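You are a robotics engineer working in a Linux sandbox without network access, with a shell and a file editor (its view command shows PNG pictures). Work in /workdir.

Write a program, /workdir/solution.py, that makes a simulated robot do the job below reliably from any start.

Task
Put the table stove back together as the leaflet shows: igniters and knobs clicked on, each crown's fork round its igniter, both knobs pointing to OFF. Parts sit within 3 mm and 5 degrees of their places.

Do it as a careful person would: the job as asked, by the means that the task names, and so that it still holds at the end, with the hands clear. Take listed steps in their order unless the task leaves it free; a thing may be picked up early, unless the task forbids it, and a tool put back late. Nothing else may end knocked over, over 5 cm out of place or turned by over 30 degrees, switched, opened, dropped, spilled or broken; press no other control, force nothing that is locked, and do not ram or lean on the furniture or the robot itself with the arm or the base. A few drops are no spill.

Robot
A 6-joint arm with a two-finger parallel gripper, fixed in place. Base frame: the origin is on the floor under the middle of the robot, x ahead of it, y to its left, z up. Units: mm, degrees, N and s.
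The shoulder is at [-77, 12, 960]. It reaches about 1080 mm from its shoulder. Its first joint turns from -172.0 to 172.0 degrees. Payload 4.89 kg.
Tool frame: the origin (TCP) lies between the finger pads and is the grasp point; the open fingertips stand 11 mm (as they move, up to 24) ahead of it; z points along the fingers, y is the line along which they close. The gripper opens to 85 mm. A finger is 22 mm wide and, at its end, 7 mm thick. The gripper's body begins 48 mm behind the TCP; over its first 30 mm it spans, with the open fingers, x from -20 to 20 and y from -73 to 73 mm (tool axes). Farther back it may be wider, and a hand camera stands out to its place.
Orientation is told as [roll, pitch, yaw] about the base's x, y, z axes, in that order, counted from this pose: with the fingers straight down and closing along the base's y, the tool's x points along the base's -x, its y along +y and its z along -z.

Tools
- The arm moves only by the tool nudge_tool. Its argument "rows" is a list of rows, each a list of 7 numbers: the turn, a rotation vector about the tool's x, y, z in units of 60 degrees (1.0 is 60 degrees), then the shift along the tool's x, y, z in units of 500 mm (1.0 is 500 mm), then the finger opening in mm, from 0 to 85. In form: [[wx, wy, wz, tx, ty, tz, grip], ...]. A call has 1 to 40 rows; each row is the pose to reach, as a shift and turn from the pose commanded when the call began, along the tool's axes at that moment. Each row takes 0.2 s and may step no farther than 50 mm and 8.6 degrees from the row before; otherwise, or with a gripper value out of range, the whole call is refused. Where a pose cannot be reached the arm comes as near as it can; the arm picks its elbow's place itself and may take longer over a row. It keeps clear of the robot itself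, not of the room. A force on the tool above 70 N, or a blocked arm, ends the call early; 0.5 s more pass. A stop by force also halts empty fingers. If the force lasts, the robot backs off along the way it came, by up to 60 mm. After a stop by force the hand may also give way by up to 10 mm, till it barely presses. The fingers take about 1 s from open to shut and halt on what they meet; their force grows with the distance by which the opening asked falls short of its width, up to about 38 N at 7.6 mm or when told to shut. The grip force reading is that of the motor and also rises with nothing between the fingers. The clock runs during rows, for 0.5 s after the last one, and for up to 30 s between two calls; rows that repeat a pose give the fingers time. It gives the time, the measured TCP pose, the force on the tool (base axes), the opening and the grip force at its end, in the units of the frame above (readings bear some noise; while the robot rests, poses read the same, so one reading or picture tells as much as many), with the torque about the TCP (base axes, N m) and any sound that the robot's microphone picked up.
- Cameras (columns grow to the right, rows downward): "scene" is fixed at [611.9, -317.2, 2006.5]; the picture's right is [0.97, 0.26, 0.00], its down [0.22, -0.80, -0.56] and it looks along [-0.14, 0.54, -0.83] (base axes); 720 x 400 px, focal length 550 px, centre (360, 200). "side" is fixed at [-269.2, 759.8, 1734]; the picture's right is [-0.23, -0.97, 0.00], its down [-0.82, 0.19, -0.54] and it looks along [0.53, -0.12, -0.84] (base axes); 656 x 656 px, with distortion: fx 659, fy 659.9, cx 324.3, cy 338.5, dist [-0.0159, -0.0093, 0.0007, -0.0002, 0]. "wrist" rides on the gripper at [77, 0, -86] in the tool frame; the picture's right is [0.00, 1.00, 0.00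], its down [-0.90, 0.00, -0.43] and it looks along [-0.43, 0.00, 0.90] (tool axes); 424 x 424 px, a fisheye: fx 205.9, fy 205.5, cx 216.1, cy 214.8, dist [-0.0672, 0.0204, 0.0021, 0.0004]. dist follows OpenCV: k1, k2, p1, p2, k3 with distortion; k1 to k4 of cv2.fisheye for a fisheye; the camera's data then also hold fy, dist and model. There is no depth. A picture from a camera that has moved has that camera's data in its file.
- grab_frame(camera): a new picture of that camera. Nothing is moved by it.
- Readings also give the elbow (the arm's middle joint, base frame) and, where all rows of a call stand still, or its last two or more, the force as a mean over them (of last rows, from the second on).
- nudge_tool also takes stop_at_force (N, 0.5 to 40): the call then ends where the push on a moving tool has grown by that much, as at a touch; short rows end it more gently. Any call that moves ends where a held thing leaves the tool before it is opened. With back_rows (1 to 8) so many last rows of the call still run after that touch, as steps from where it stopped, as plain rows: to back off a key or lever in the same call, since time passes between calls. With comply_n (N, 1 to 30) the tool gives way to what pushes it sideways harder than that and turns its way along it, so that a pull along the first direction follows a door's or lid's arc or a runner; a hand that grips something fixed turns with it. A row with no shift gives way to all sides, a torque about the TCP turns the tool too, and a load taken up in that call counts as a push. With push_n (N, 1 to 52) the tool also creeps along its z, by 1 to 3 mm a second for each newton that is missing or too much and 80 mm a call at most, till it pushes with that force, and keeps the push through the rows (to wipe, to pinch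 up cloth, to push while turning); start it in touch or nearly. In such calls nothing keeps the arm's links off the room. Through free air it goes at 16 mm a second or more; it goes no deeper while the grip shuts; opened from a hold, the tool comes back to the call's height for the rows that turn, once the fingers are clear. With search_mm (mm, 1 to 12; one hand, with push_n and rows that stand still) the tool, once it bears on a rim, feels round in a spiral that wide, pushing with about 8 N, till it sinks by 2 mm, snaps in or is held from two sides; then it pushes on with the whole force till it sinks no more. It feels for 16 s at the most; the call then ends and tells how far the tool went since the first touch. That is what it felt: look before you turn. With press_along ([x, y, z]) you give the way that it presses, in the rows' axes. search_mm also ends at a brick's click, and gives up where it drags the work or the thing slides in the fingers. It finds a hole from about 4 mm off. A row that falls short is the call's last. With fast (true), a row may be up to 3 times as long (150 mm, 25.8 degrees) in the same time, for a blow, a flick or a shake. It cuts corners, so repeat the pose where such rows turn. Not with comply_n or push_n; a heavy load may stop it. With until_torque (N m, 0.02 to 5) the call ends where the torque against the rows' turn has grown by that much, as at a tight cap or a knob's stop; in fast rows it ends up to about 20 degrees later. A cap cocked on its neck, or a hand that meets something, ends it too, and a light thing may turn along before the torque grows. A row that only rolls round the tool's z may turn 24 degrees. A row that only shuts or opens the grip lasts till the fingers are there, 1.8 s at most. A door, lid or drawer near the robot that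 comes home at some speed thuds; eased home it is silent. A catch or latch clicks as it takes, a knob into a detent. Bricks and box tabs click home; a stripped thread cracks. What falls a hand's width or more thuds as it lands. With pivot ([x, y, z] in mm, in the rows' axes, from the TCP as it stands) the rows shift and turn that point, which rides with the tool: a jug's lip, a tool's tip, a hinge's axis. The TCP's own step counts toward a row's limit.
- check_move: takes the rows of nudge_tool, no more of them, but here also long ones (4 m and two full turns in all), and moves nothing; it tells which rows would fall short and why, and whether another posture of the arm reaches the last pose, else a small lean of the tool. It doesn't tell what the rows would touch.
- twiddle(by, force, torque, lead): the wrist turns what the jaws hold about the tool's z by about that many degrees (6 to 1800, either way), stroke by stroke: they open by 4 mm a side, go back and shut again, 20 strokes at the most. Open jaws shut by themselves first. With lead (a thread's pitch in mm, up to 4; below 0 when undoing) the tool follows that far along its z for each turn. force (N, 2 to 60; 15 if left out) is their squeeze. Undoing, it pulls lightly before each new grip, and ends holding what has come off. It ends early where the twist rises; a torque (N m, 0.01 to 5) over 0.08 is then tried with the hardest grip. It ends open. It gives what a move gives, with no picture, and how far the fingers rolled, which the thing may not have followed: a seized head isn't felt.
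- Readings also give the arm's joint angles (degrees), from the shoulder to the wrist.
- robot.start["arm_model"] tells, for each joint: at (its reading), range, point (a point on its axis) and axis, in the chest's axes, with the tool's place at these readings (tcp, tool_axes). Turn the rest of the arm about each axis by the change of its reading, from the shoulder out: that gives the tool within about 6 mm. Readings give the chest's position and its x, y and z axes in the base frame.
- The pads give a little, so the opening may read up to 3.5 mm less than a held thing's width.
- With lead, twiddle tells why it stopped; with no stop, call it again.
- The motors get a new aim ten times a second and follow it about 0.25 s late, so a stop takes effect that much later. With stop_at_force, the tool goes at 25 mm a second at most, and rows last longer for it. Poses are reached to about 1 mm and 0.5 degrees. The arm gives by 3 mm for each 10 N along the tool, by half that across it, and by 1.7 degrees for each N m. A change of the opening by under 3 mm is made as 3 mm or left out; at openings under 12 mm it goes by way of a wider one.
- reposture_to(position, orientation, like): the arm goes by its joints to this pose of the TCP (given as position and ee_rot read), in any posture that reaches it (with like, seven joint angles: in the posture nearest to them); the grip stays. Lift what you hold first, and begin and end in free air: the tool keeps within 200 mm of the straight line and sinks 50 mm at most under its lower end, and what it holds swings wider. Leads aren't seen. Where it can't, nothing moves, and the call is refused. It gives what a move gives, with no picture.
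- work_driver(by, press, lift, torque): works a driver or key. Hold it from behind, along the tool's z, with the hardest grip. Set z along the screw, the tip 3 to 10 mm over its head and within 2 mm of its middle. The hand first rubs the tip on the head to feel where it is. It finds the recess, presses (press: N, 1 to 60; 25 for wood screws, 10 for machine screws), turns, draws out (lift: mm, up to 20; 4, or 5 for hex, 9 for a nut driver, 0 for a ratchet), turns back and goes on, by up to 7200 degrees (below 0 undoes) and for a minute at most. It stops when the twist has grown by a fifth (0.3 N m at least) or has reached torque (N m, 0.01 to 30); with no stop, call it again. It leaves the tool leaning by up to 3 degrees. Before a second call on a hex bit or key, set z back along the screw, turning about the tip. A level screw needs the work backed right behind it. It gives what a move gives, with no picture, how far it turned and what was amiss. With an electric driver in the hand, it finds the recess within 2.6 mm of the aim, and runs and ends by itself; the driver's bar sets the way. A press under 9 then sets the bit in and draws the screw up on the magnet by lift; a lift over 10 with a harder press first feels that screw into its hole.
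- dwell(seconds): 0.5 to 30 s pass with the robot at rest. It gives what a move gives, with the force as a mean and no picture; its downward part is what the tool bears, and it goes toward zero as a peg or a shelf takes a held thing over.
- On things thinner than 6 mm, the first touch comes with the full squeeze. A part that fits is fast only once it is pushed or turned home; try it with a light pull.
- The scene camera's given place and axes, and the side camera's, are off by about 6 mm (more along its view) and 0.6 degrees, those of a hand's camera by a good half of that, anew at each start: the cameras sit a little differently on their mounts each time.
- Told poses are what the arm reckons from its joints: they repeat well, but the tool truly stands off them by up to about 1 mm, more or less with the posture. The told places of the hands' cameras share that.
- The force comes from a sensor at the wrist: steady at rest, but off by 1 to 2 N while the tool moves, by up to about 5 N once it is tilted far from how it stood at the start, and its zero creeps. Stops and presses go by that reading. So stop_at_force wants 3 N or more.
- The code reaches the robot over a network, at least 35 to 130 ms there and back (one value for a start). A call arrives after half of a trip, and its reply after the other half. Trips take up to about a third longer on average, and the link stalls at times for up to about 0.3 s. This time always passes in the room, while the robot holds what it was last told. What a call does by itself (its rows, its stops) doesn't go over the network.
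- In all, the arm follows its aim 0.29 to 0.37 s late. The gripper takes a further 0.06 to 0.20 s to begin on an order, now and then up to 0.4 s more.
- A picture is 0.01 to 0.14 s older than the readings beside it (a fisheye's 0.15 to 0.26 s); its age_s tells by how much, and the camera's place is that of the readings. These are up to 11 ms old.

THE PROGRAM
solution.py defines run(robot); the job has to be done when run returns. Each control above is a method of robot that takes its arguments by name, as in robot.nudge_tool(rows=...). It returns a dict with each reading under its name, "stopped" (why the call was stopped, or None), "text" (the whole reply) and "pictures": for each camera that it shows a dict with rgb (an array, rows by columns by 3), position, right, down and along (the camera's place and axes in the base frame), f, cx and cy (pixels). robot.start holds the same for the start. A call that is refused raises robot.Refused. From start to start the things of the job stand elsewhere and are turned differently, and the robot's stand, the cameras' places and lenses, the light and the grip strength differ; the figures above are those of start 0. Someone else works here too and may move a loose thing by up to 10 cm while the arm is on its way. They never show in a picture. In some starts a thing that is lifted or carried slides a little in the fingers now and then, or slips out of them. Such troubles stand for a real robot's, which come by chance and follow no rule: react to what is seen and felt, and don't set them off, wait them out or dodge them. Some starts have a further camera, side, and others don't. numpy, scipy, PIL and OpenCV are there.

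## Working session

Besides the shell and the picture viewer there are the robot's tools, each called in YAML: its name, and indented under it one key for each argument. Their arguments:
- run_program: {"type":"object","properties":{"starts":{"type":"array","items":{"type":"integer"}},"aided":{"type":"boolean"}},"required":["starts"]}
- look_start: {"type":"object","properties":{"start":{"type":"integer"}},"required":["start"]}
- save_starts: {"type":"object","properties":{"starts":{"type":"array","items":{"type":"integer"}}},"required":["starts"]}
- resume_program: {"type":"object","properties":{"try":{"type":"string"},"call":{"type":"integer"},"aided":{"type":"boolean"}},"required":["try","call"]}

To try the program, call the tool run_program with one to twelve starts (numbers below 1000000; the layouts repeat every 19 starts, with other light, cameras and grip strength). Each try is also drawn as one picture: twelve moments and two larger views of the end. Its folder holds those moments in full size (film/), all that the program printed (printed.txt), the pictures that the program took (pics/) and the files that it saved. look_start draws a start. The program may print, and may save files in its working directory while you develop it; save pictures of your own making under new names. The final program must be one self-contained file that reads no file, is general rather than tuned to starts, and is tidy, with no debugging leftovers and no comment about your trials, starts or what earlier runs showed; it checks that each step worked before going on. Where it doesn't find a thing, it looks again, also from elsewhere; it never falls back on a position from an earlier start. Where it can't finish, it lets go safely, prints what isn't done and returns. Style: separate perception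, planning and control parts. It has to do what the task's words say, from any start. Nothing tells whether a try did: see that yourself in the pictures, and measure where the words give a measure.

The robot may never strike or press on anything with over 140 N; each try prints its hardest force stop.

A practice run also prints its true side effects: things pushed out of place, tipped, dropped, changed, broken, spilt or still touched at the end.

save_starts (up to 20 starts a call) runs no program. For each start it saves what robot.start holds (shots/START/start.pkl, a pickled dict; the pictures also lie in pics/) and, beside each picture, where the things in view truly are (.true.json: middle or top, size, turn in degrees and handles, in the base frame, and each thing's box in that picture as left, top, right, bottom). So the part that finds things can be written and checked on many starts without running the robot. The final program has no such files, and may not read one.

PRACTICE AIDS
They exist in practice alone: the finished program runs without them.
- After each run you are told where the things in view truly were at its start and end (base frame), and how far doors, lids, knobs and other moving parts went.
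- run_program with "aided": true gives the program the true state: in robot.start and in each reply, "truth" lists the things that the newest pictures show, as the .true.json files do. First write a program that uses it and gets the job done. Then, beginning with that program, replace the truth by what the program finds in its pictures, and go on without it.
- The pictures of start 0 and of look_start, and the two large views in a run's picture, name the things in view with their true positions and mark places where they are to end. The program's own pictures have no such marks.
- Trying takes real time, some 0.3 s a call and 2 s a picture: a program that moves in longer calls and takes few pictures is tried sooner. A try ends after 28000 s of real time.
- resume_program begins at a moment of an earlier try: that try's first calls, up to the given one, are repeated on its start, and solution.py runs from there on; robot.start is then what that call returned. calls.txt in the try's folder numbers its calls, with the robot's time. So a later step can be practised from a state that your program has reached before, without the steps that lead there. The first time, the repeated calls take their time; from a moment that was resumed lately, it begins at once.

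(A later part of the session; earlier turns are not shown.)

```bash
cd /workdir && cat src/30_vision.py src/33_room.py
```

```text
# ======================================================================================
# Perception: pictures, and fitting models to their edges
# ======================================================================================

NOMINAL_MOUNT = frame([77, 0, -86], [-0.431, 0, 0.902], [0, 1, 0])

Edges = namedtuple("Edges", "points tangents sides shades")
Fit = namedtuple("Fit", "pose support closure")


def sample(image, pixels):
    pixels = (pixels if pixels.ndim > 2 else pixels[None]).astype(np.float32)
    return cv2.remap(image, pixels[..., 0], pixels[..., 1], cv2.INTER_LINEAR)


def yellowness(colours):
    return (colours[..., 0] + colours[..., 1] - 2 * colours[..., 2]) / (colours.sum(-1) + 20)


class View:
    """A picture with its lens and its place; tool and opening are given for the hand's camera."""

    def __init__(self, picture, tool=None, opening=None, mount=NOMINAL_MOUNT):
        self.focal = np.array([picture["f"], picture.get("fy", picture["f"])])
        self.centre = np.array([picture["cx"], picture["cy"]])
        self.fisheye = picture.get("model") == "fisheye"
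        self.dist = np.asarray(picture.get("dist", np.zeros(5)), float)
        self.tool = tool
        self.pose = frame(picture["position"], picture["along"], picture["right"]) if tool is None else tool @ mount
        self.image = cv2.GaussianBlur(np.asarray(picture["rgb"], np.float32), (0, 0), 0.7)
        self.slopes = [cv2.Sobel(self.image, cv2.CV_32F, 1 - axis, axis, scale=1 / 8) for axis in (0, 1)]
        self.clear = self.clear_area(opening)
        self.steepness = np.sqrt((self.slopes[0] ** 2 + self.slopes[1] ** 2).mean(2))
        self.grain = max(float(np.median(self.steepness[self.clear > 0])), 0.4)

    @property
    def eye(self):
        return self.pose[:3, 3]

    def pixels(self, points, pose=None):
        local = apply(inverse(self.pose if pose is None else pose), points)
        radial = np.hypot(local[..., 0], local[..., 1]) + 1e-9
        angle, k = np.arctan2(radial, local[..., 2]), self.dist
        if self.fisheye:
            radius = angle * np.polyval([*k[3::-1], 1], angle ** 2)
        else:
            radius = np.tan(np.minimum(angle, 1.1))
            radius = radius * np.polyval([k[4], k[1], k[0], 1], np.minimum(radius, 1) ** 2)
        return local[..., :2] * (radius / radial)[..., None] * self.focal + self.centre

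    def clear_area(self, opening):
        """One where the picture shows the room, nought at its border and on the gripper."""
        rows, columns = np.indices(self.image.shape[:2])
        clear = np.zeros(rows.shape, np.float32)
        clear[4:-4, 4:-4] = 1
        if self.fisheye:
            clear[np.hypot(columns - self.centre[0], rows - self.centre[1]) > self.focal[0]] = 0
        if self.tool is not None:
            for solid in hand_solids(round(opening))[2:]:
                points = np.vstack([line[0] for line in solid.lines(3)])
                outline = cv2.convexHull(np.round(self.pixels(apply(self.tool, points))).astype(np.int32))
                cv2.fillConvexPoly(clear, outline, 0)
        return cv2.erode(clear, np.ones((5, 5)))

    def shows(self, points):
        return sample(self.clear, self.pixels(points))[0] > 0.99


def edges_from(eye, solids, spacing):
    """The edge points of the solids that can be seen from the eye.

    sides tells on which side of an outline the thing lies (1 or -1); it is 0 on inner edges.
    """
    points, tangents, shades = [], [], []
    for solid in solids:
        for line in solid.edges(apply(inverse(solid.pose), eye), solid.spacing or spacing):
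            points.append(apply(solid.pose, line[0]))
            tangents.append(line[1] @ solid.pose[:3, :3].T)
            shades += [solid.shade] * len(line[0])
    points, tangents, shades = np.vstack(points), np.vstack(tangents), np.array(shades)
    sight = unit(eye - points)
    across = np.cross(tangents, sight)
    step = 0.4 * unit(across)
    hidden = [blocked(solids, points + side * step + 1.5 * sight, sight) for side in (1, -1)]
    solid = [blocked(solids, points + side * step - 200 * sight, sight) for side in (1, -1)]
    sides = solid[0].astype(int) - solid[1]
    seen = ~(hidden[0] & hidden[1]) & (np.linalg.norm(across, axis=1) > 0.25)
    return Edges(points[seen], tangents[seen], sides[seen], shades[seen])


def visible_edges(model, pose, view, covers=()):
    """The model's edges worth seeking in a view; covers are (model, pose) of things in the way."""
    eye = apply(inverse(pose), view.eye)
    edges = edges_from(eye, model.solids, max(1.5, np.linalg.norm(eye) / 100))
    world = apply(pose, edges.points)
    keep = view.shows(world)
    if model.shade == BLACK:
        keep &= (edges.sides != 0) | (edges.shades == WHITE)
    sight = unit(view.eye - world)
    for cover, cover_pose in covers:
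        back = inverse(cover_pose)
        for side in (-2, 2):
            beside = world + side * unit(np.cross(edges.tangents @ pose[:3, :3].T, sight)) + 3 * sight
            keep &= ~blocked(cover.solids, apply(back, beside), sight @ back[:3, :3].T)
    return Edges(*(field[keep] for field in edges))


def seek_edges(edges, pose, view, reach):
    """For each edge point the best step in the picture within reach (px): place, normal, weight."""
    pixels = view.pixels(apply(pose, edges.points))
    along = unit(view.pixels(apply(pose, edges.points + 0.1 * edges.tangents)) - pixels)
    normals = along[:, ::-1] * [-1, 1]
    offsets = np.arange(-reach - 0.5, reach + 0.51, 0.5)
    places = pixels[:, None] + offsets[None, :, None] * normals[:, None]
    gx, gy = (sample(slope, places) for slope in view.slopes)
    across = gx * normals[:, None, :1] + gy * normals[:, None, 1:]
    energy, total = (across ** 2).mean(2), (gx ** 2 + gy ** 2).mean(2)
    strength = np.sqrt(energy) / view.grain
    quality = strength * (energy / (total + 1e-9)) ** 2
    dark_side = np.where(edges.shades == BLACK, edges.sides, 0)[:, None]
    quality = quality * (dark_side * across.sum(2) <= 0)
    inner = strength[:, 1:-1]
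    merit = ((inner >= strength[:, :-2]) & (inner > strength[:, 2:])) * quality[:, 1:-1]
    merit = merit / (merit + 6) * np.exp(-0.5 * (offsets[1:-1] / reach) ** 2)
    rows, best = np.arange(len(pixels)), merit.argmax(1) + 1
    before, peak, after = (strength[rows, best + step] for step in (-1, 0, 1))
    offset = offsets[best] + 0.25 * np.clip((before - after) / (before - 2 * peak + after - 1e-9), -1, 1)
    weight = (merit.max(1) > 0) * quality[rows, best] ** 2 / (quality[rows, best] ** 2 + 9)
    return pixels + offset[:, None] * normals, normals, weight


def fit(model, guess, views, spread, reaches=(5, 3, 2, 1.5), covers=(), mount_spread=None, pivot=None):
    """Moves the model from the guess till its edges lie on those of the views.

    spread: how far the guess may be off along and about the axes of the pivot, or else of the model.
    With mount_spread the place of the camera on the hand is fitted too, and the views are moved.
    The support tells for each view what share of the edges is found (nan if none is in view),
    the closure the same for the side of the thing on which the fewest are found.
    """
    spreads = np.r_[spread, mount_spread if mount_spread is not None else []]
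    places = [view.pose for view in views]
    state = np.zeros(len(spreads))
    pivot = guess if pivot is None else pivot
    offside = inverse(pivot) @ guess

    def poses(values):
        return pivot @ twist(values[:6]) @ offside, twist(values[6:]) if len(values) > 6 else np.eye(4)

    def misses(values):
        pose, moved = poses(values)
        return np.concatenate([((views[i].pixels(apply(pose, seen[i].points), places[i] @ moved) - at) * normal).sum(1)
                               for i, (at, normal, _) in found.items()])

    for index, reach in enumerate(reaches):
        pose, moved = poses(state)
        if index % 2 == 0:
            seen = [visible_edges(model, pose, view, covers) for view in views]
        found = {i: seek_edges(edges, pose, views[i], reach) for i, edges in enumerate(seen) if len(edges.points) > 7}
        if not found:
            return Fit(pose, np.full(len(views), np.nan), 0.0)
        miss = misses(state)
        slopes = np.column_stack([misses(state + 0.01 * axis) - miss for axis in np.eye(len(state))]) / 0.01
        trust = np.concatenate([weight for _, _, weight in found.values()])
        step = np.zeros(len(state))
        for softness in np.array([1.2, 0.8, 0.6, 0.5, 0.5]) * reach:
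            weights = trust / (1 + ((miss + slopes @ step) / softness) ** 2) ** 2
            normal = slopes.T @ (slopes * weights[:, None]) + np.diag(spreads ** -2.0)
            step = -np.linalg.solve(normal, slopes.T @ (weights * miss) + state / spreads ** 2)
        state = state + step
        for view, place in zip(views, places):
            view.pose = place @ poses(state)[1]
    agreement = trust / (1 + (misses(state) / 0.9) ** 4)
    support = np.full(len(views), np.nan)
    counts = np.cumsum([len(seen[i].points) for i in found])
    support[list(found)] = [share.mean() for share in np.split(agreement, counts[:-1])]
    pose, sides = poses(state)[0], []
    for i in found:
        across = np.cross(seen[i].tangents, unit(apply(inverse(pose), views[i].eye) - seen[i].points))
        outward = across * np.sign(np.sum(across * (seen[i].points - [0, 0, model.height / 2]), 1))[:, None]
        outward = outward @ pose[:3, :3].T
        ahead = heading(pose[:3, 2] if is_lying(pose) else pose[:3, 0])
        sides += list(np.round((np.degrees(np.arctan2(outward[:, 1], outward[:, 0])) - ahead) / 90).astype(int) % 4)
    return Fit(pose, support, min(agreement[np.equal(sides, side)].mean() for side in set(sides)))

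# ======================================================================================
# Perception: what is known of the room
# ======================================================================================

Sighting = namedtuple("Sighting", "model pose score")
Hold = namedtuple("Hold", "model pose width")

# Scores of things that weren't seen, but left somewhere by the hand.
PLACED, DROPPED = 1.0, 0.9


def ranked(sightings):
    return sorted(sightings, key=lambda sighting: -sighting.score)


def middle_of(sighting):
    return sighting.model.middle(sighting.pose)


def apart(a, b):
    """The level distance between the middles of two sightings."""
    return float(np.linalg.norm((middle_of(a) - middle_of(b))[:2]))


def is_same(a, b):
    return a.model is b.model and apart(a, b) < 15


def distinct(sightings, distance):
    """The sightings from the best down, without those that repeat a better one."""
    kept = []
    for sighting in ranked(sightings):
        if not any(apart(sighting, other) < distance and abs(tilt_of(sighting.pose) - tilt_of(other.pose)) < 30
                   for other in kept):
            kept.append(sighting)
    return kept


def overlaps(sighting, other):
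    """Whether two sightings are at one place, as seen from above."""
    if apart(sighting, other) > 0.8 * max(sighting.model.radius, other.model.radius, 12) + 5:
        return False
    if sighting.model.radius < 20 and other.model.is_large:
        return distance_to(other.model.solids, apply(inverse(other.pose), [middle_of(sighting)]))[0] < 14
    return True


class Room:
    """The poses of the things that stay, and the likely places of the loose parts."""

    def __init__(self, shoulder):
        self.shoulder = shoulder
        self.stove = self.mats = self.leaflet = None
        self.loose, self.fitted = [], []
        self.misses = []
        self.upset = False

    @property
    def top(self):
        return USUAL_STOVE_TOP if self.stove is None else self.stove[2, 3]

    @property
    def table(self):
        return self.top - STOVE_HEIGHT

    def azimuth(self, point):
        return heading(np.asarray(point)[:2] - self.shoulder[:2])

    def row_frame(self):
        """A frame on the stove's top with x away from the robot and y along the row of stove and mats."""
        if self.mats is not None:
            return raised(self.mats, STOVE_HEIGHT)
        azimuth = self.azimuth(self.stove[:3, 3])
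        return shift(*self.stove[:3, 3]) @ turn(z=azimuth + wrap(heading(self.stove[:3, 0]) - azimuth, 90))

    def seat(self, job):
        return Sighting(job.model, self.stove @ job.seat, PLACED)

    def unfitted(self):
        return [job for job in JOBS if job not in self.fitted]

    def covers(self):
        """The things that stay where they are and can hide others, as (model, pose); the stove first."""
        fixed = [(STOVE, self.stove), (LEAFLET, self.leaflet)] + [self.seat(job)[:2] for job in self.fitted]
        return [(model, pose) for model, pose in fixed if pose is not None]

    def things(self, but=None):
        """All that may be in the hand's way."""
        if self.stove is None:
            return []
        return self.covers() + [other[:2] for other in self.loose if but is None or not is_same(other, but)]

    def neighbours(self, sighting):
        """The fitted parts and the well known loose ones of other kinds that are near a sighting."""
        others = [self.seat(job) for job in self.fitted]
        others += [other for other in self.loose if other.model is not sighting.model and other.score > 0.5]
        return [other for other in others if apart(sighting, other) < sighting.model.radius + other.model.radius + 15]

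    def hints(self, model):
        return ranked(sighting for sighting in self.loose if sighting.model is model)

    def forget(self, sighting):
        self.loose = [other for other in self.loose if not is_same(other, sighting)]

    def note(self, sighting):
        """Enters a sighting in place of the weaker ones that it contradicts."""
        self.forget(sighting)
        self.loose = [other for other in self.loose if other.score > 0.5 or not overlaps(sighting, other)] + [sighting]

    def note_fall(self, model, point):
        """Enters a part as lying, any way up, somewhere near the spot under the point."""
        floor = self.top if self.is_over_stove(point) else self.table + MAT_HEIGHT
        self.loose.append(Sighting(model, shift(*point[:2], floor), DROPPED))
        self.upset = True

    def missed_grasps(self, sighting):
        """The poses in which the hand has failed to take the part where it is."""
        return [tool for other, tool in self.misses if is_same(other, sighting)]

    def is_over_stove(self, point, margin=0):
        return (np.abs(apply(inverse(self.stove), point)[:2]) < STOVE_HALF + margin).all()

    def is_on_table(self, sighting):
        """Whether a sighting is near enough to the stove to be one of its parts."""
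        x, y, _ = apply(inverse(self.row_frame()), middle_of(sighting))
        return -270 < x < 420 and abs(y) < 640

    def is_seated(self, job, sighting):
        step = untwist(inverse(self.seat(job).pose) @ sighting.pose)
        turned = abs(wrap(step[5], job.model.symmetry)) if job.model.symmetry else 0
        play = 2.1 if job.model is RING else 2.8
        return np.linalg.norm(step[:3]) < play and max(tilt_of(sighting.pose), turned) < 4.5

    def floors_under(self, model, pose):
        """The heights of the level faces on which a part may be resting or leaning."""
        sighting, points = Sighting(model, pose, 0), apply(pose, model.hull)
        bearers = [other[:2] for other in self.neighbours(sighting) if tilt_of(other.pose) < 10]
        bearers += [(STOVE, self.stove)] if self.is_over_stove(model.middle(pose), model.radius) else []
        bearers += [] if self.mats is None else [(MATS, self.mats)]
        heights = np.full(len(points), self.table)
        for bearer, place in bearers:
            for solid in bearer.solids:
                local = apply(inverse(place @ solid.pose), points) * [1, 1, 0] + solid.top * UP
                heights = np.where(solid.distance(local) < 2, np.maximum(heights, place[2, 3] + solid.top), heights)
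        floors = set(np.round(heights, 1))
        floors |= {self.table + MAT_HEIGHT} if self.mats is None and heights.min() < self.top - 10 else set()
        floors |= {self.seat(job).pose[2, 3] for job in JOBS if is_same(self.seat(job), sighting)}
        return np.array(sorted(floors))

    def plausibility(self, sighting):
        """From 0 to 1: how well a sighting goes with what else is known."""
        core, others = apply(sighting.pose, sighting.model.core), self.neighbours(sighting)
        depths = [distance_to(model.solids, apply(inverse(pose), core))
                  for model, pose in [(STOVE, self.stove)] + [other[:2] for other in others]]
        buried = np.mean(np.min(depths, 0) < -0.5)
        twins = [other for other in others if is_same(sighting, other) and (sighting.pose - other.pose)[2, 3] < 6]
        if twins or not self.is_on_table(sighting):
            return 0.0
        doubts = any(overlaps(sighting, other) for other in others) + len(self.missed_grasps(sighting))
        return ramp(buried, 0.45, 0.2) * 0.85 ** doubts
```

```bash
cd /workdir && cat src/35_search.py
```

```text
# ======================================================================================
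# Perception: finding things
# ======================================================================================


@lru_cache(maxsize=None)
def outline_from_above(model, index):
    """Points and inward normals of the edges by which a resting thing is spotted."""
    rest = (model.rests + model.spills)[index]
    edges = edges_from(apply(inverse(rest.pose), 3000 * UP), model.solids, 1.5)
    points, tangents = apply(rest.pose, edges.points), edges.tangents @ rest.pose[:3, :3].T
    keep = (np.abs(points[:, 2] - rest.face) < 7) & (np.abs(tangents[:, 2]) < 0.9)
    if model.shade in (BLACK, WHITE, BRASS):
        keep &= edges.sides != 0
    normals = unit(np.cross(tangents, UP)) * np.where(edges.sides < 0, -1, 1)[:, None]
    return points[keep], normals[keep]


class Overhead:
    """A view laid out flat at one height, to spot outlines in."""

    def __init__(self, view, centre, radius, level, cell):
        self.eye, self.level, self.cell = view.eye, level, cell
        self.corner = np.asarray(centre[:2]) - radius
        x, y = np.meshgrid(*(corner + np.arange(0, 2 * radius, cell) for corner in self.corner))
        pixels = view.pixels(np.dstack([x, y, level + 0 * x]))
        image, clear = sample(view.image, pixels), sample(view.clear, pixels) > 0.99
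        clear = cv2.erode(clear.astype(np.float32), np.ones((3, 3)))
        colours, yellow = self.slope(np.log(image + 15)), self.slope(yellowness(image))
        grey = colours.mean(2)
        fields = {BLACK: -grey / np.hypot(abs(grey), 0.06), WHITE: grey / np.hypot(abs(grey), 0.015),
                  BRASS: yellow / np.hypot(abs(yellow), 0.04),
                  None: (colours ** 2).mean(2) / ((abs(colours) ** 2).mean(2) + 0.02 ** 2)}
        self.fields = {shade: cv2.GaussianBlur(self.planes(field * clear), (0, 0), 0.6)
                       for shade, field in fields.items()}

    @staticmethod
    def slope(image):
        return cv2.Sobel(image, cv2.CV_32F, 1, 0, scale=1 / 8) + 1j * cv2.Sobel(image, cv2.CV_32F, 0, 1, scale=1 / 8)

    @staticmethod
    def planes(field):
        return np.dstack([field.real, field.imag]).astype(np.float32)

    def matches(self, model, index, count):
        """The poses at which a rest of the model suits the edges best."""
        rest, signed = (model.rests + model.spills)[index], model.shade in (BLACK, WHITE, BRASS)
        field = self.fields[model.shade if signed else None]
        points, normals = outline_from_above(model, index)
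        scale = 1 / (1 - rest.face / (self.eye[2] - self.level))
        half = int(np.hypot(*points[:, :2].T).max() * scale / self.cell) + 2
        field = cv2.copyMakeBorder(field, half, half, half, half, cv2.BORDER_CONSTANT)
        scores = []
        for angle in rest.turns:
            spin = np.exp(1j * np.radians(angle))
            places = (points[:, 0] + 1j * points[:, 1]) * spin * scale / self.cell + half * (1 + 1j)
            template = np.zeros((2 * half + 1,) * 2, complex)
            np.add.at(template, (np.round(places.imag).astype(int), np.round(places.real).astype(int)),
                      ((normals[:, 0] + 1j * normals[:, 1]) * spin) ** (1 if signed else 2) / len(points))
            scores.append(cv2.matchTemplate(field, self.planes(template), cv2.TM_CCORR))
        best, turns = np.max(scores, 0), np.argmax(scores, 0)
        found = []
        for _ in range(count):
            _, score, _, (column, row) = cv2.minMaxLoc(best)
            if score < 0.2:
                break
            cv2.circle(best, (column, row), max(4, half // 2), 0, -1)
            place = self.eye[:2] + (self.corner + self.cell * np.array([column, row]) - self.eye[:2]) / scale
            found.append((score, shift(*place, self.level) @ turn(z=rest.turns[turns[row, column]]) @ rest.pose))
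        return found


def shade_merit(model, pose, view):
    """From 0 to 1: how well the colours on a thing and round it suit its model."""
    if model.shade == METAL:
        return 1.0

    def read(image, points):
        points = apply(pose, points)
        return sample(image, view.pixels(points))[0][view.shows(points)]

    def colours_on(shade):
        cores = [apply(solid.pose, solid.core()) for solid in model.solids if solid.shade == shade]
        return read(view.image, np.vstack(cores))

    def outline(margin):
        return (edges.points + outward * (np.linalg.norm(eye) / 70 + margin))[edges.sides != 0]

    eye = apply(inverse(pose), view.eye)
    edges = edges_from(eye, model.solids, 4)
    outward = -edges.sides[:, None] * unit(np.cross(edges.tangents, eye - edges.points))
    own, around = colours_on(model.shade), read(view.image, outline(0))
    if not len(own) or not len(around):
        return 0.0
    brightness, yellow = np.median(own.sum(1)) + 1, np.median(yellowness(own))
    contrast = brightness / (np.median(around.sum(1)) + 1)
    if model.shade == BRASS:
        return ramp(yellow, 0.05, 0.17)
    if model.shade == WHITE:
        clutter = np.median(read(view.steepness, np.vstack([outline(margin) for margin in range(0, 16, 3)])))
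        return ramp(contrast, 0.5, 1.05) * ramp(yellow, 0.25, 0.12) * ramp(clutter / view.grain, 6, 2)
    mark = colours_on(WHITE) if model is KNOB else []
    return ramp(contrast, 0.9, 0.6) * (ramp(np.median(mark.sum(1)) / brightness, -1, 2.2) if len(mark) else 1)


def sight(model, guess, views, spread, reaches, covers=(), pivot=None):
    """Fits the model and scores the fit from 0 to 1."""
    result = fit(model, guess, views, spread, reaches, covers, pivot=pivot)
    if np.isnan(result.support).all():
        return Sighting(model, guess, 0.0)
    shown = np.array([view.shows(apply(result.pose, model.hull)).mean() for view in views])
    support = np.nansum(result.support * shown) / max(shown.sum(), 0.7)
    shade = max(shade_merit(model, result.pose, view) for view in views)
    return Sighting(model, result.pose, (0.6 * support + 0.4 * result.closure) * shade * ramp(shown.max(), 0.3, 0.7))


def proposals(model, overheads, count, room=None):
    """Rough sightings in views laid out flat; spills are among them once something has fallen."""
    ways = len(model.rests) + (len(model.spills) if room and room.upset else 0)
    return distinct((Sighting(model, pose, score) for overhead in overheads for index in range(ways)
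                     for score, pose in overhead.matches(model, index, count)), 4 * overheads[0].cell)


def levels(room):
    """The heights at which parts are sought, each with a test of the places where there is a floor so high."""
    burners = apply(room.stove, [(burner.x, BURNER_Y, 0) for burner in BURNERS])
    found = [(room.table + MAT_HEIGHT / 2, lambda point: not room.is_over_stove(point)), (room.top, room.is_over_stove)]
    return found + [(room.top + height, lambda point: np.linalg.norm((burners - point)[:, :2], axis=1).min() < 60)
                    for height in (16, 36) if room.upset]


class Inspection:
    """Finds the pose of a resting part in close views."""

    def __init__(self, model, views, room):
        self.model, self.views, self.room, self.covers = model, views, room, room.covers()

    def weighed(self, sighting):
        return sighting._replace(score=sighting.score * self.room.plausibility(sighting))

    def flat(self, pose, floor, reaches):
        guess = self.model.settled(pose, floor)
        return self.weighed(sight(self.model, guess, self.views, [3, 3, 0.4, 0.1, 0.1, 8], reaches, self.covers,
                                  shift(*self.model.middle(guess))))

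    def free(self, pose, reaches):
        """Any pose; it scores less than a flat one, and less still if it could hardly rest so."""
        model, pose, score = sight(self.model, pose, self.views, [4, 4, 4, 8, 8, 8], reaches, self.covers)
        floors = self.room.floors_under(model, pose)
        if np.abs(model.lowest(pose) - floors).min() > 4 and len(floors) == 1 or model.lowest(pose) < floors[0] - 4:
            score *= 0.8
        if model.height > 2 * model.radius and 15 < tilt_of(pose) < 50:
            score *= 0.7
        pose = raised(pose, np.clip(floors[0] - model.lowest(pose), 0, 3))
        return self.weighed(Sighting(model, pose, score - (0.06 if len(floors) > 1 else 0.12)))

    def on_best_floor(self, pose, reaches):
        floors = self.room.floors_under(self.model, pose)
        gaps = np.abs(floors - self.model.lowest(pose))
        return ranked(self.flat(pose, floor, reaches) for floor in floors[gaps < gaps.min() + 9])[0]

    def turns(self, pose, step):
        return [pose @ spin for spin in spins(step if self.model.symmetry == 360 else 360)]

    def tipped(self, pose, angles, step):
        """The pose tipped about the part's middle by each of the angles, to all sides."""
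        middle = shift(z=self.model.height / 2)
        return [pose @ middle @ spin @ turn(x=angle) @ inverse(middle @ spin) for angle in angles for spin in spins(step)]

    def polished(self, pose):
        return ranked([self.on_best_floor(pose, (3, 2, 1.5, 1.5)), self.free(pose, (4, 3, 2, 1.5))])[0]

    def refined(self, pose):
        """The pose set right by the views; a round thing isn't spun about its axis, and none is turned over."""
        better = self.polished(pose).pose
        if angle_between(better[:3, 2], pose[:3, 2]) > 30:
            better = self.free(pose, (4, 3, 2, 1.5)).pose
        return better if self.model.symmetry else frame(better[:3, 3], better[:3, 2], pose[:3, 0])

    def tumbled(self, sighting):
        """Sightings of the part any way up, round about the middle of a rough one."""
        model = self.model
        floor = np.r_[middle_of(sighting)[:2], model.lowest(sighting.pose)]
        angles = (7, 14, 22, 32, 45) if model.is_large else range(40, 161, 24)
        start = sighting.pose if model.is_large else np.eye(4)
        rough = ranked(self.free(model.resting_at(guess, floor), (8, 6, 4)) for pose in self.turns(start, 90)
                       for guess in self.tipped(pose, angles, 30))
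        return ranked(self.free(pose, (5, 3, 2)) for one in rough[:5] for pose in self.turns(one.pose, 20))

    def best(self, guesses):
        """The best sighting that can be reached from any of the guessed poses."""
        rough = distinct((self.on_best_floor(pose, (8, 6, 4, 3, 2)) for pose in guesses), 4)[:4]
        flat = distinct((self.on_best_floor(pose, (3, 2)) for sighting in rough
                         for pose in self.turns(sighting.pose, 15)), 4)
        tilted = ranked(self.free(guess, (6, 4, 3)) for sighting in flat
                        for pose in self.turns(sighting.pose, 24 if sighting is flat[0] else 120)
                        for guess in [pose] + self.tipped(pose, () if self.model.is_large else (18,), 60))
        best = ranked(self.polished(sighting.pose) for sighting in flat[:2] + tilted[:4])[0]
        if self.room.upset and 0.1 < best.score < 0.5:
            best = ranked([best] + [self.polished(sighting.pose) for sighting in self.tumbled(best)[:3]])[0]
        return best

    def is_mistaken(self, sighting):
        """Whether a weak sighting is better explained by a part that looks alike."""
        alike = {job.model for job in JOBS if job.model is not self.model and job.model.shade == self.model.shade
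                 and 0.5 < job.model.radius / self.model.radius < 2}
        return 0.2 < sighting.score < 0.6 and any(
            Inspection(model, self.views, self.room).best([sighting.pose, shift(*sighting.pose[:3, 3])]).score
            > sighting.score + 0.05 for model in alike)

    def near(self, hint, radius):
        """The best sighting within the radius of a hint."""
        guesses = [hint]
        for level, has_floor in levels(self.room):
            overheads = [Overhead(view, middle_of(hint), radius + self.model.radius, level, 1.2) for view in self.views]
            guesses += ranked(self.weighed(guess) for guess in proposals(self.model, overheads, 4, self.room)
                              if has_floor(middle_of(guess)))[:8]
        sighting = self.best([guess.pose for guess in guesses if guess.score > 0])
        return sighting._replace(score=0.0) if self.is_mistaken(sighting) else sighting

    def on_seat(self, job):
        """The part as it lies on its seat; it counts as level there unless it is clearly seen not to be."""
        pose = self.room.seat(job).pose
        flat, free = self.flat(pose, pose[2, 3], (3, 2, 1.5, 1.5)), self.free(pose, (4, 3, 2, 1.5))
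        return free if free.score > flat.score + 0.1 else flat


def spot_parts(wanted, views, room, level, has_floor):
    """Likely places of the wanted models in views from high above, with spare guesses.

    Things that are easily told come first, and the others aren't sought where these or the fitted ones lie.
    """
    overheads = [Overhead(view, view.eye, 1.05 * (view.eye[2] - level), level, 2.0) for view in views]
    taken, found = [room.seat(job) for job in room.fitted if not room.upset], []
    for model in sorted(set(wanted), key=lambda model: (-model.radius, model.name)):
        sightings = []
        for guess in proposals(model, overheads, 10 if model is IGNITER else 3, room):
            middle = middle_of(guess)
            if not has_floor(middle) or any(overlaps(guess, other) for other in taken) or len(sightings) > 40:
                continue
            near = sorted((view for view in views if view.shows([middle])[0]),
                          key=lambda view: np.linalg.norm(view.eye - middle))[:3]
            shade = max((shade_merit(model, guess.pose, view) for view in near), default=0)
            if shade > 0.3 and room.plausibility(guess) > 0:
                sighting = sight(model, guess.pose, near, [4, 4, 4, 7, 7, 7], (4, 3, 2, 1.5), room.covers())
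                sightings.append(sighting._replace(score=(2 * sighting.score + shade * guess.score) / 3))
        own = []
        for sighting in ranked(sightings):
            if sighting.score > 0.25 and not any(overlaps(sighting, other) for other in own):
                own.append(sighting)
        taken += [sighting for sighting in own[:wanted.count(model)] if sighting.score > 0.4]
        found += own[:wanted.count(model) + 3]
    return found


def spot_mats(views, row, stove):
    """The pose of the two mats, which are sought to both sides of the stove, or None."""
    fits = [fit(MATS, row @ turn(z=yaw) @ shift(x, y, -STOVE_HEIGHT), views, [8, 8, 0.5, 0.05, 0.05, 2],
                (6, 4, 3, 2, 1.5), [(STOVE, stove)])
            for yaw, x, y in product(range(-10, 11, 5), (-14, 0, 14), (-14, 0, 14))]
    support, pose = max(((np.nansum(result.support) / max(np.isfinite(result.support).sum(), 3), result.pose)
                         for result in fits), key=lambda pair: pair[0])
    return frame(np.r_[pose[:2, 3], stove[2, 3] - STOVE_HEIGHT], UP, pose[:3, 0]) if support > 0.39 else None


def spot_leaflet(views, row, stove):
    """The pose of the leaflet, which is sought beyond the stove, or None."""
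    for yaw, x, y in product((0, 14, -14, 28, -28), (270, 230, 310), (-60, 0, -120, 60, 120)):
        result = fit(LEAFLET, row @ shift(x, y, -STOVE_HEIGHT) @ turn(z=yaw), views, [30, 40, 1, 0.1, 0.1, 6],
                     (12, 8, 5, 3, 2), [(STOVE, stove)])
        if np.nansum(result.support) > 0.62 * max(np.isfinite(result.support).sum(), 2):
            return result.pose
    return None


def stove_guesses(views):
    """Poses of the stove that pictures from afar suggest, the likeliest first."""
    overheads = [Overhead(view, [400, 200], 800, USUAL_STOVE_TOP, 4.0) for view in views]
    return [guess.pose for guess in distinct(proposals(STOVE, overheads, 2), 100)]


def spot_stove(view, covers=()):
    """The stove's pose in a view from above it, or None."""
    for level in USUAL_STOVE_TOP + np.array([0, -25, 25]):
        guesses = proposals(STOVE, [Overhead(view, view.eye, 400, level, 3.0)], 2)
        fits = [fit(STOVE, guess.pose @ turn(z=angle), [view], [20, 20, 10, 1, 1, 5], (8, 5, 3, 2), covers)
                for guess in guesses for angle in (0, 180)]
        good = [result for result in fits if result.support[0] > 0.45]
        if good:
            return max(good, key=lambda result: result.support[0]).pose
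    return None


def calibrate(stove, views):
    """The stove's exact pose and the camera's place on the hand, or None if the views disagree."""
    result = fit(STOVE, stove, views, [10, 10, 10, 0.3, 0.3, 3], (10, 8, 6, 4, 3, 2, 1.5, 1.5),
                 mount_spread=[4, 4, 6, 0.6, 0.6, 0.6])
    if not (result.support > 0.4).all():
        return None
    level = shift(*result.pose[:3, 3]) @ turn(z=heading(result.pose[:3, 0]))
    return level, inverse(views[0].tool) @ views[0].pose


def spot_held(hold, view):
    """The held part's pose in the hand, where it may have slid or swung between the pads."""
    pads, model = view.tool @ shift(z=tip_length(hold.width) - 5), hold.model
    in_pads = inverse(pads) @ view.tool @ hold.pose
    swivels = (0, 3.5, -3.5, 7, -7) if model is RING else (0,)

    def best_of(slides):
        fits = [fit(model, pads @ twist(slide) @ in_pads, [view], [1.5, 0.7, 1, 1, 2, 1.5], (5, 4, 3, 2, 1.5), pivot=pads)
                for slide in slides]
        return max(((np.nan_to_num(result.support[0]), result.pose) for result in fits), key=lambda pair: pair[0])

    support, pose = best_of([0, 0, 0, 0, 0, swivel] for swivel in swivels)
    wider = best_of([x, 0, z, 0, swing, swivel] for swivel in swivels[:3] for swing in (0, -8, 8, -16, 16)
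                    for x, z in ((0, 0), (0, 4), (-4, 0), (4, 0)))
    if wider[0] > support + 0.15:
        support, pose = wider
    distance, angle = gap(pads, pose @ inverse(in_pads))
    moved = model.is_large or distance > 2 or angle > 3
    return inverse(view.tool) @ pose if support > 0.25 and moved else hold.pose


def socket_darkness(pose, view):
    """How much darker than its rim the middle of the igniter's end is that faces the camera."""
    eye = apply(inverse(pose), view.eye)
    end, across = IGNITER.height * (eye[2] > IGNITER.height / 2), unit(np.cross(eye, UP))
    places = np.array([x * across + (end + z) * UP for x, z in product(np.arange(-3, 3.1, 0.5), np.arange(-4, 4.1, 0.5))])
    left, middle, right = (sample(view.image, view.pixels(apply(pose, places + side * across)))[0].sum(1) + 1
                           for side in (-3.8, 0, 3.8))
    return float((1 - middle / np.minimum(left, right)).max())
```

```bash
cd /workdir && cat src/40_planning.py src/50_arm.py
```

```text
# ======================================================================================
# Planning
# ======================================================================================

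FINGERS_DOWN = np.diag([-1.0, 1.0, -1.0, 1.0])
FULL_OPENING = 85
LONGEST_STRETCH = 806.0
CLEARANCE = 25.0
COST_OF_TOUCH = 25.0
SPARE_SPOTS = ((0, -82), (0, -100), (0, 95))
MAT_OBSTACLES = mat_solids(margin=2.5)

Grasp = namedtuple("Grasp", "tool width opening cost")
Goal = namedtuple("Goal", "pose cost")
Plan = namedtuple("Plan", "grasp goals seats cost")

# How an upright part is gripped: its width between the pads; the places for the pads' middle, which
# close along y; how low they go on it, and how much lower with the hand leaning fully; how far the
# hand may lean; by how much the fingers open beyond the width, best first.
Grip = namedtuple("Grip", "width places low sink lean margins", defaults=(0, 35, (16, 9)))

# How a part goes on: how far above its seat it first can meet something; how far above it may stop
# and be in; whether it clicks.
Seating = namedtuple("Seating", "depth slack clicks", defaults=(False,))


def either_way(places):
    return [place @ flip for place in places for flip in spins(180)]


GRIPS = {
    IGNITER: Grip(10.8, spins(15), 14),
    RING: Grip(5.5, either_way(spin @ shift(0, 61, 5) @ turn(x=-14) for spin in spins(15)), 0, 0, 12, (9,)),
    TUBE: Grip(24, spins(15), 14),
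    SUPPORT: Grip(6, either_way(spin @ shift(x=48) for spin in spins(90)), 46, 9),
    KNOB: Grip(12, either_way([turn(z=90)]), 14, 0.5),
    **{crown: Grip(2 * burner.crown_radius, spins(15), 6) for crown, burner in zip(CROWNS, BURNERS)},
    **{cap: Grip(2 * burner.crown_radius, spins(15), 7, 2.5) for cap, burner in zip(CAPS, BURNERS)},
}
SEATINGS = {IGNITER: Seating(8, 9.5, True), RING: Seating(34, 3), TUBE: Seating(12, 3),
            SUPPORT: Seating(12, 3), KNOB: Seating(11, 4, True),
            **dict.fromkeys(CROWNS, Seating(15, 3)), **dict.fromkeys(CAPS, Seating(6, 3))}


def backed(tool, distance):
    """The hand drawn back, as nearly upward as its pads can slide along what they enclose."""
    return shift(*(distance * unit(UP - tool[2, 1] * tool[:3, 1]))) @ tool


def over(tool, level, points):
    """The pose raised so that none of the tool's points is below the level."""
    return raised(tool, max(0, level - apply(tool, points)[:, 2].min()))


def pinch(place, lean, low, width, inset=None):
    """The hand at a place, leaning about its closing line.

    The pads' lowest corner is at the height low, and reaches past the place by inset.
    """
    inset = max(3.0, 11 * (1 - abs(lean) / 35)) if inset is None else inset
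    side = 1 if lean >= 0 else -1
    return (place @ shift(side * inset, 0, low) @ FINGERS_DOWN @ turn(y=lean)
            @ shift(side * 11, 0, -tip_length(width)))


def upright_grasps(model):
    grip = GRIPS[model]
    leans = {round(grip.lean * share) * side for share in (0, 0.23, 0.46, 0.72, 1) for side in (1, -1)}
    return [Grasp(pinch(place, lean, grip.low - grip.sink * abs(lean) / grip.lean, grip.width), grip.width,
                  round(grip.width) + margin, 1.5 * rank + (2.3 * lean / grip.lean) ** 2)
            for place in grip.places for lean in sorted(leans) for rank, margin in enumerate(grip.margins)]


def waist_frames(sighting):
    """Level frames in the middle of a toppled part's round body, with y across it and x to its top."""
    body, pose = sighting.model.solids[0], sighting.pose
    waist = shift(*apply(pose, [0, 0, (body.low + body.high) / 2]))
    return [waist @ spin for spin in ([turn(z=heading(pose[:3, 2]))] if tilt_of(pose) < 160 else spins(15))]


def toppled_grasp(sighting, place, width, margin, lean, roll=0, inset=None):
    """The grasp at a place in a toppled part, as deep as the floor under it allows, or None."""
    height = min(sighting.model.solids[0].radius, place[2, 3] - sighting.model.lowest(sighting.pose))
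    dip = min(9, height - 1 - ((width + margin) / 2 + 7) * abs(np.sin(np.radians(roll))))
    tool = inverse(sighting.pose) @ pinch(place @ turn(x=roll), lean, -dip, width, inset)
    return Grasp(tool, width, round(width + margin), (roll / 6) ** 2 + 0.3 * max(0, 12 - margin)) if dip > 0 else None


def carrying_grasps(sighting):
    """Grasps from above on a toppled part: across its body or, less gladly, from end to end."""
    model, grasps = sighting.model, []
    for place, lean, roll, margin in product(either_way(waist_frames(sighting)), (0, 12, -12, 25, -25),
                                             (0, 7, -7, 14, -14), (12, 7)):
        across = toppled_grasp(sighting, place, 2 * model.solids[0].radius, margin, lean, roll)
        grasps += [across._replace(cost=across.cost + (lean / 25) ** 2)] if across else []
        if abs(tilt_of(sighting.pose) - 90) < 25:
            place = shift(*(middle_of(sighting) - place[:3, 3])) @ place @ turn(z=90)
            lengthwise = toppled_grasp(sighting, place, model.hull[:, 2].max(), margin + 4, lean, roll)
            grasps += [lengthwise._replace(cost=lengthwise.cost + (lean / 25) ** 2 + 10)] if lengthwise else []
    return grasps


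def righting_grasps(sighting, place):
    """Grasps from beyond a toppled part's top end, with which it can be turned toward upright."""
    body = sighting.model.solids[0]
    inset = min(6.5, (body.high - body.low) / 2)
    grasps = [toppled_grasp(sighting, place, 2 * body.radius, 12, lean, inset=inset) for lean in (50, 55, 45, 35, 25)]
    return [grasp for grasp in grasps if grasp]


class Planner:
    """Works out where the hand can go in the room, and how it best takes and places a part."""

    def __init__(self, room):
        self.room = room

    # ---- Reach and clearance

    def posture(self, tool):
        """How far the arm is stretched, and how far its wrist is turned from having the camera inward."""
        wrist = tool[:3, 3] - 242 * tool[:3, 2] - self.room.shoulder
        plane = np.arctan2(wrist[1], wrist[0]) - np.arcsin(min(1, 134 / np.hypot(*wrist[:2])))
        normal = np.array([-np.sin(plane), np.cos(plane), 0])
        outward = unit(np.cross(tool[:3, 2], normal))
        return np.linalg.norm(wrist - 134 * normal - 100 * outward), heading(-outward @ tool[:3, :2])

    def within_reach(self, tool):
        inward = unit((self.room.shoulder - tool[:3, 3]) * [1, 1, 0])
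        for _ in range(200):
            if self.posture(tool)[0] <= LONGEST_STRETCH:
                break
            tool = shift(*(2 * inward)) @ tool
        return tool

    def awkwardness(self, tool):
        stretch, roll = self.posture(tool)
        stretch = max(stretch, self.posture(backed(tool, 35))[0])
        if stretch > LONGEST_STRETCH or abs(roll) > 165:
            return np.inf
        return (roll / 130) ** 2 + ramp(stretch, 785, LONGEST_STRETCH) + (angle_between(tool[:3, 2], -UP) / 30) ** 2

    def crowding(self, tool, opening, things):
        """Nought where the hand is well clear of everything, above 20 where it touches something."""
        room, points = self.room, apply(tool, hand_points(opening))
        gaps = [distance_to(STOVE.solids[:1], apply(inverse(room.stove), points)).min()]
        for model, pose in things:
            if np.linalg.norm((pose - tool)[:2, 3]) < model.radius + 200:
                distances = distance_to(hand_solids(opening), apply(inverse(tool) @ pose, model.hull))
                gaps += list(np.minimum.reduceat(distances, model.starts))
        heights = points[:, 2] - room.table
        if room.mats is None:
            on_mat = 3 * ramp(heights.min(), MAT_HEIGHT + 0.5, MAT_HEIGHT - 1)
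        else:
            on_mat = 20 * ramp(distance_to(MAT_OBSTACLES, apply(inverse(room.mats), points)).min(), 0, -3)
        return (sum(2 * ramp(gap, 8, 0) ** 2 + 20 * ramp(gap, 0, -1.5) - min(gap, 0) for gap in gaps)
                + on_mat + 20 * ramp(heights.min(), 0.3, -1)
                + 20 * ramp(heights[hand_points(opening)[:, 2] < -45].min(), MAT_HEIGHT + 50, MAT_HEIGHT) ** 2)

    # ---- Taking and placing

    def placing(self, hold, goals, things, limit=np.inf):
        """The hand's pose that best brings a held part to one of the goals (or None), and its cost."""
        tools, best = [goal.pose @ inverse(hold.pose) for goal in goals], None
        costs = [goal.cost + self.awkwardness(tool) for goal, tool in zip(goals, tools)]
        for index in np.argsort(costs):
            if costs[index] >= limit:
                break
            total = costs[index] + self.crowding(tools[index], round(hold.width) + 7, things)
            if total < limit:
                best, limit = tools[index], total
        return best, limit

    def taking(self, sighting, grasp):
        """The cost of a grasp but for what is in the way; it rises where a like one has failed."""
        tool = sighting.pose @ grasp.tool
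        repeats = sum(ramp(abs(tool[:3, 1] @ missed[:3, 1]), 0.7, 1) * (2 + 4 * ramp(gap(tool, missed)[1], 30, 0))
                      for missed in self.room.missed_grasps(sighting))
        return grasp.cost + self.awkwardness(tool) + repeats

    def transfer(self, sighting, grasps, goals, seats=False):
        """The best way to take a part with one of the grasps to one of the goals."""
        best, others = Plan(None, goals, seats, np.inf), self.room.things(but=sighting)
        costs = [self.taking(sighting, grasp) for grasp in grasps]
        holds = [Hold(sighting.model, inverse(grasp.tool), grasp.width) for grasp in grasps]
        least = min([10] + [self.placing(holds[index], goals, others, 10)[1] for index in np.argsort(costs)[:6]]) - 1
        for index in np.argsort(costs):
            grasp, cost = grasps[index], costs[index]
            if cost + least >= best.cost:
                break
            cost += self.crowding(sighting.pose @ grasp.tool, grasp.opening, others + [sighting[:2]])
            if cost + least < best.cost:
                tool, more = self.placing(holds[index], goals, others, best.cost - cost)
                if tool is not None:
                    best = Plan(grasp, goals, seats, cost + more)
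        return best

    def seats(self, job):
        return [Goal(self.room.seat(job).pose @ spin, 0) for spin in spins(job.model.symmetry or 15)]

    def spare_goals(self, sighting, poses):
        """Goals at the free spots of the stove's top for a part turned as in (pose, cost) pairs."""
        model, goals = sighting.model, []
        others = [apply(pose, other.hull) for other, pose in self.room.things(but=sighting)[1:]]
        for rank, spot in enumerate(apply(self.room.stove, [(x, y, 0) for x, y in SPARE_SPOTS])):
            if all(np.linalg.norm(points - spot, axis=1).min() > model.radius + 3 for points in others):
                goals += [Goal(model.resting_at(pose, spot), cost + 2 * rank) for pose, cost in poses]
        return goals

    def stands(self, sighting):
        return self.spare_goals(sighting, [(self.room.stove @ spin, 0) for spin in spins(15)])

    def beds(self, sighting, pose=None):
        """Goals where a toppled part lies across the arm, so that the hand can lean to both its ends."""
        azimuth = self.room.azimuth(apply(self.room.stove, [*SPARE_SPOTS[0], 0]))
        level = sighting.model.settled(sighting.pose if pose is None else pose, 0)
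        ahead = heading(level[:3, 2 if is_lying(level) else 1])
        angles = (90, -90) if is_lying(level) else range(0, 360, 30)
        return self.spare_goals(sighting, [(turn(z=azimuth + angle - ahead) @ level, 0) for angle in angles])

    def righting(self, sighting):
        """The best way to stand a toppled part up, or so far up that it falls on its foot when let go.

        A slim part that stands on its head is laid down.
        """
        model, stove, plans = sighting.model, self.room.stove, []
        for place in waist_frames(sighting):
            pose = inverse(place) @ sighting.pose
            upright = turn(y=-np.degrees(np.arctan2(pose[0, 2], pose[2, 2]))) @ pose
            poses = [(stove @ spin @ upright, 0) for spin in spins(15)]
            if model.height < 2 * model.radius:
                poses += [(stove @ spin @ turn(z=yaw) @ turn(y=tilt) @ upright, tilt / 10) for spin in spins(180)
                          for yaw in (0, 15, -15, 30, -30) for tilt in (15, 30, 45, 60, 70, 78)]
            goals = self.spare_goals(sighting, poses)
            if model is IGNITER and not is_lying(sighting.pose):
                goals = self.beds(sighting, turn(y=90) @ upright)
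            plans.append(self.transfer(sighting, righting_grasps(sighting, place), goals))
        return min(plans, key=lambda plan: plan.cost)

    def shows_both_ends(self, igniter):
        """Whether a lying igniter is on the stove where it can be stood up, whichever its top end is."""
        ways = (igniter, igniter._replace(pose=IGNITER.end_for_end(igniter.pose)))
        return (is_lying(igniter.pose) and self.room.is_over_stove(middle_of(igniter))
                and all(self.righting(way).cost < COST_OF_TOUCH for way in ways))

    def plan(self, job, sighting):
        """The next move of a part: to its seat if that can be, or else to a better pose on the stove."""
        model = job.model
        if model.is_large or tilt_of(sighting.pose) < 45:
            plan = self.transfer(sighting, upright_grasps(model), self.seats(job), True)
            if model.is_large or plan.cost < COST_OF_TOUCH:
                return plan
            detour = self.transfer(sighting, upright_grasps(model), self.stands(sighting))
            return detour if detour.cost < plan.cost - 10 else plan
        if model is not IGNITER or not is_lying(sighting.pose) or self.shows_both_ends(sighting):
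            plan = self.righting(sighting)
            if plan.cost < COST_OF_TOUCH:
                return plan
        return self.transfer(sighting, carrying_grasps(sighting), self.beds(sighting))

    def aside(self, job, sighting):
        """Where a held part can be put aside as it is."""
        if job.model.is_large:
            return self.seats(job)
        return self.stands(sighting) if tilt_of(sighting.pose) < 45 else self.beds(sighting)

    # ---- Where to look from

    def viewpoint(self, target, distance, roll):
        """The hand pointing at the target from above, leaning outward no more than its reach demands."""
        for lean in range(0, 60, 3):
            tool = (shift(*target) @ turn(z=self.room.azimuth(target)) @ turn(y=-lean) @ turn(z=roll)
                    @ FINGERS_DOWN @ shift(z=-distance))
            if self.posture(tool)[0] < LONGEST_STRETCH - 10:
                break
        return self.within_reach(over(tool, self.ceiling(tool, tool) + 15, hand_points(FULL_OPENING)))

    def close_viewpoints(self, hint, distance):
        """Two poses that show a part from different sides, without the stove in the way."""
        target = middle_of(hint) + UP * hint.model.height / 2
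        points = apply(inverse(self.room.stove) @ raised(hint.pose, 2), hint.model.hull)

        def hidden_share(tool):
            eye = (inverse(self.room.stove) @ tool @ NOMINAL_MOUNT)[:3, 3]
            return blocked(STOVE.solids[:1], points, unit(eye - points)).mean()

        pairs = [[self.viewpoint(target, distance, wrap(middle + side)) for side in (-60, 60)]
                 for middle in (0, 45, -45, 90, -90, 180)]
        return min(pairs, key=lambda pair: round(4 * max(map(hidden_share, pair))))

    def wide_viewpoints(self, hint):
        return [self.viewpoint(middle_of(hint), 140, roll) for roll in (-120, 0, 120)]

    @staticmethod
    def end_viewpoints(sighting):
        """Poses from which the camera sees one end of a lying cylinder each."""
        return [shift(*middle_of(sighting)) @ turn(z=heading(sighting.pose[:3, 2]) + angle) @ turn(y=-20)
                @ FINGERS_DOWN @ shift(z=-50) for angle in (0, 180)]

    def stove_viewpoint(self, place):
        return self.within_reach(shift(*place) @ turn(z=self.room.azimuth(place)) @ shift(50, 0, 240) @ FINGERS_DOWN)

    def calibration_viewpoints(self):
        views = [((20, 0, 130), 0, 0), ((-10, -50, 80), 70, 0), ((-10, 50, 80), -70, 0),
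                 ((0, -70, 70), 0, 25), ((0, 70, 70), 0, -25), ((20, 0, 60), 0, 0)]
        return [self.within_reach(self.room.row_frame() @ shift(*place) @ turn(z=yaw) @ FINGERS_DOWN @ turn(x=roll))
                for place, yaw, roll in views]

    def survey_viewpoints(self, tier):
        """Poses from which to look for parts; each tier looks from other places."""
        places = [[(60, y, 230) for y in (-420, -220, 0, 220, 420)],
                  [(x, y, 150) for x, sign in ((-20, -1), (150, 1)) for y in sign * np.arange(-480, 481, 160)],
                  [(x, y, 210) for x, sign in ((-110, -1), (110, 1)) for y in sign * np.arange(-540, 541, 180)]]
        return [self.within_reach(self.room.row_frame() @ shift(*place) @ FINGERS_DOWN) for place in places[tier]]

    # ---- Ways

    def ceiling(self, start, end):
        """The height of the highest thing near the level way between two poses."""
        if self.room.stove is None:
            return self.room.top + 150
        points = np.vstack([apply(pose, model.hull) for model, pose in self.room.things()])
        offsets, way = points[:, :2] - start[:2, 3], (end - start)[:2, 3]
        along = np.clip(offsets @ way / (way @ way + 1e-6), 0, 1)
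        near = np.linalg.norm(offsets - along[:, None] * way, axis=1) < 160
        return max(points[near, 2].max(initial=0), self.room.top)

    def waypoints(self, start, end, step):
        """Poses on the straight way to end; the wrist turns the way that keeps it off its stop."""
        yaws = []
        for pose in (start, end):
            rough = self.room.azimuth(pose[:3, 3]) - 12 + self.posture(pose)[1]
            yaws.append(rough + wrap(heading(pose[:3, 1]) - 90 - rough))
        leans = [turn(z=-yaw) @ shift(*-pose[:3, 3]) @ pose for yaw, pose in zip(yaws, (start, end))]
        angle = abs(yaws[1] - yaws[0]) + gap(*leans)[1]
        way = end[:3, 3] - start[:3, 3]
        count = int(np.ceil(max(np.linalg.norm(way) / step, angle / 7.5, 1)))
        return [shift(*(start[:3, 3] + share * way)) @ turn(z=yaws[0] + share * (yaws[1] - yaws[0]))
                @ blend(*leans, share) for share in np.arange(1, count + 1) / count]

    def route(self, start, end, points):
        """Poses that lead over everything from above start to above end, for a tool with these points."""
        level = self.ceiling(start, end) + CLEARANCE
        start, end = (over(pose, level, points) for pose in (start, end))
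        return [self.within_reach(over(pose, level, points)) for pose in [start] + self.waypoints(start, end, 40)]


# ======================================================================================
# Control: the arm
# ======================================================================================


class Setback(Exception):
    """A step did not work, and may be tried again."""


class Slip(Setback):
    """The held part has left the hand."""

    def __init__(self, model, point):
        super().__init__(f"the {model.name} has slipped out of the fingers")
        self.model, self.point = model, point


class GaveUp(Exception):
    """The job can't be taken further."""


def pose_of(reading):
    pose = shift(*reading["position"])
    pose[:3, :3] = Rotation.from_euler("xyz", reading["ee_rot"], degrees=True).as_matrix()
    return pose @ FINGERS_DOWN


class Arm:
    """Moves the hand, and keeps track of what it was told, what it holds and what was heard."""

    def __init__(self, robot, planner):
        self.robot, self.planner, self.reading = robot, planner, robot.start
        self.aim, self.opening, self.mount = self.pose, FULL_OPENING, NOMINAL_MOUNT
        self.held = None
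        self.clicked = False

    @property
    def pose(self):
        return pose_of(self.reading)

    @property
    def width(self):
        return self.reading["grip_width"]

    @property
    def carried(self):
        return Sighting(self.held.model, self.pose @ self.held.pose, PLACED)

    def send(self, poses, **options):
        """One call of the robot; tells whether the hand got through."""
        steps = [untwist(inverse(self.aim) @ pose) for pose in poses]
        rows = [[float(value) for value in (*step[3:] / 60, *step[:3] / 500, self.opening)] for step in steps]
        self.reading = self.robot.nudge_tool(rows=rows, **options)
        distance, angle = gap(self.pose, poses[-1])
        through = not self.reading["stopped"] and "push_n" not in options and distance < 6 and angle < 3
        self.aim = poses[-1] if through else self.pose
        for sound in re.findall(r"snap|pop", self.reading["text"].partition("heard")[2]):
            self.clicked = sound == "snap"
        if self.held and (self.width < max(1, self.held.width - 5) or "left the tool" in str(self.reading["stopped"])):
            model, place, self.held = self.held.model, middle_of(self.carried), None
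            raise Slip(model, place)
        return through

    def move(self, goals, step=45, rest=0, **options):
        """Goes through the goals on straight lines; tells whether it got there."""
        poses = [self.aim]
        for goal in goals:
            poses += self.planner.waypoints(poses[-1], goal, step)
        poses = poses[1:] + poses[-1:] * rest
        return all(self.send(poses[first:first + 22], **options) for first in range(0, len(poses), 22))

    def feel(self, goal, force, step=3, rest=0):
        """Goes to the goal unless the push on the hand grows by force; tells whether it got there."""
        return self.move([goal], step, rest, stop_at_force=force)

    def travel(self, goal):
        """Up, over everything and down to the goal, where the hand comes to rest."""
        points = hand_points(round(max(self.opening, self.width)))
        if self.held:
            points = np.vstack([points, apply(self.held.pose, self.held.model.hull)])
        route = self.planner.route(self.aim, goal, points)
        descends = gap(route[-1], goal)[0] > 1
        arrived = ((gap(self.aim, route[0])[0] < 1 or self.move(route[:1], 25))
                   and self.move(route[1:], rest=0 if descends else 2)
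                   and (not descends or self.feel(goal, 8, step=5, rest=2)))
        if not arrived:
            self.move([self.planner.within_reach(raised(self.aim, 30))], 10)
            raise Setback("the hand has met something on its way")

    def grip(self, opening):
        self.aim, self.opening = self.pose, min(opening, FULL_OPENING)
        self.send([self.aim] * 2)

    def let_go(self, opening):
        self.held = None
        self.grip(opening)

    def search(self, force, width):
        """Presses downward, and feels round for a way in."""
        self.send([self.aim] * 2, push_n=force, search_mm=width, press_along=[float(v) for v in -self.aim[2, :3]])

    def look(self):
        self.aim = self.pose
        picture = self.robot.grab_frame(camera="wrist")["pictures"]["wrist"]
        return View(picture, self.pose, self.width, self.mount)

    def look_from(self, pose):
        self.travel(pose)
        return self.look()

    def look_from_all(self, poses):
        """Views from those of the poses that can be reached."""
        views = []
        for pose in poses:
            with suppress(Setback):
                views.append(self.look_from(pose))
        return views
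```

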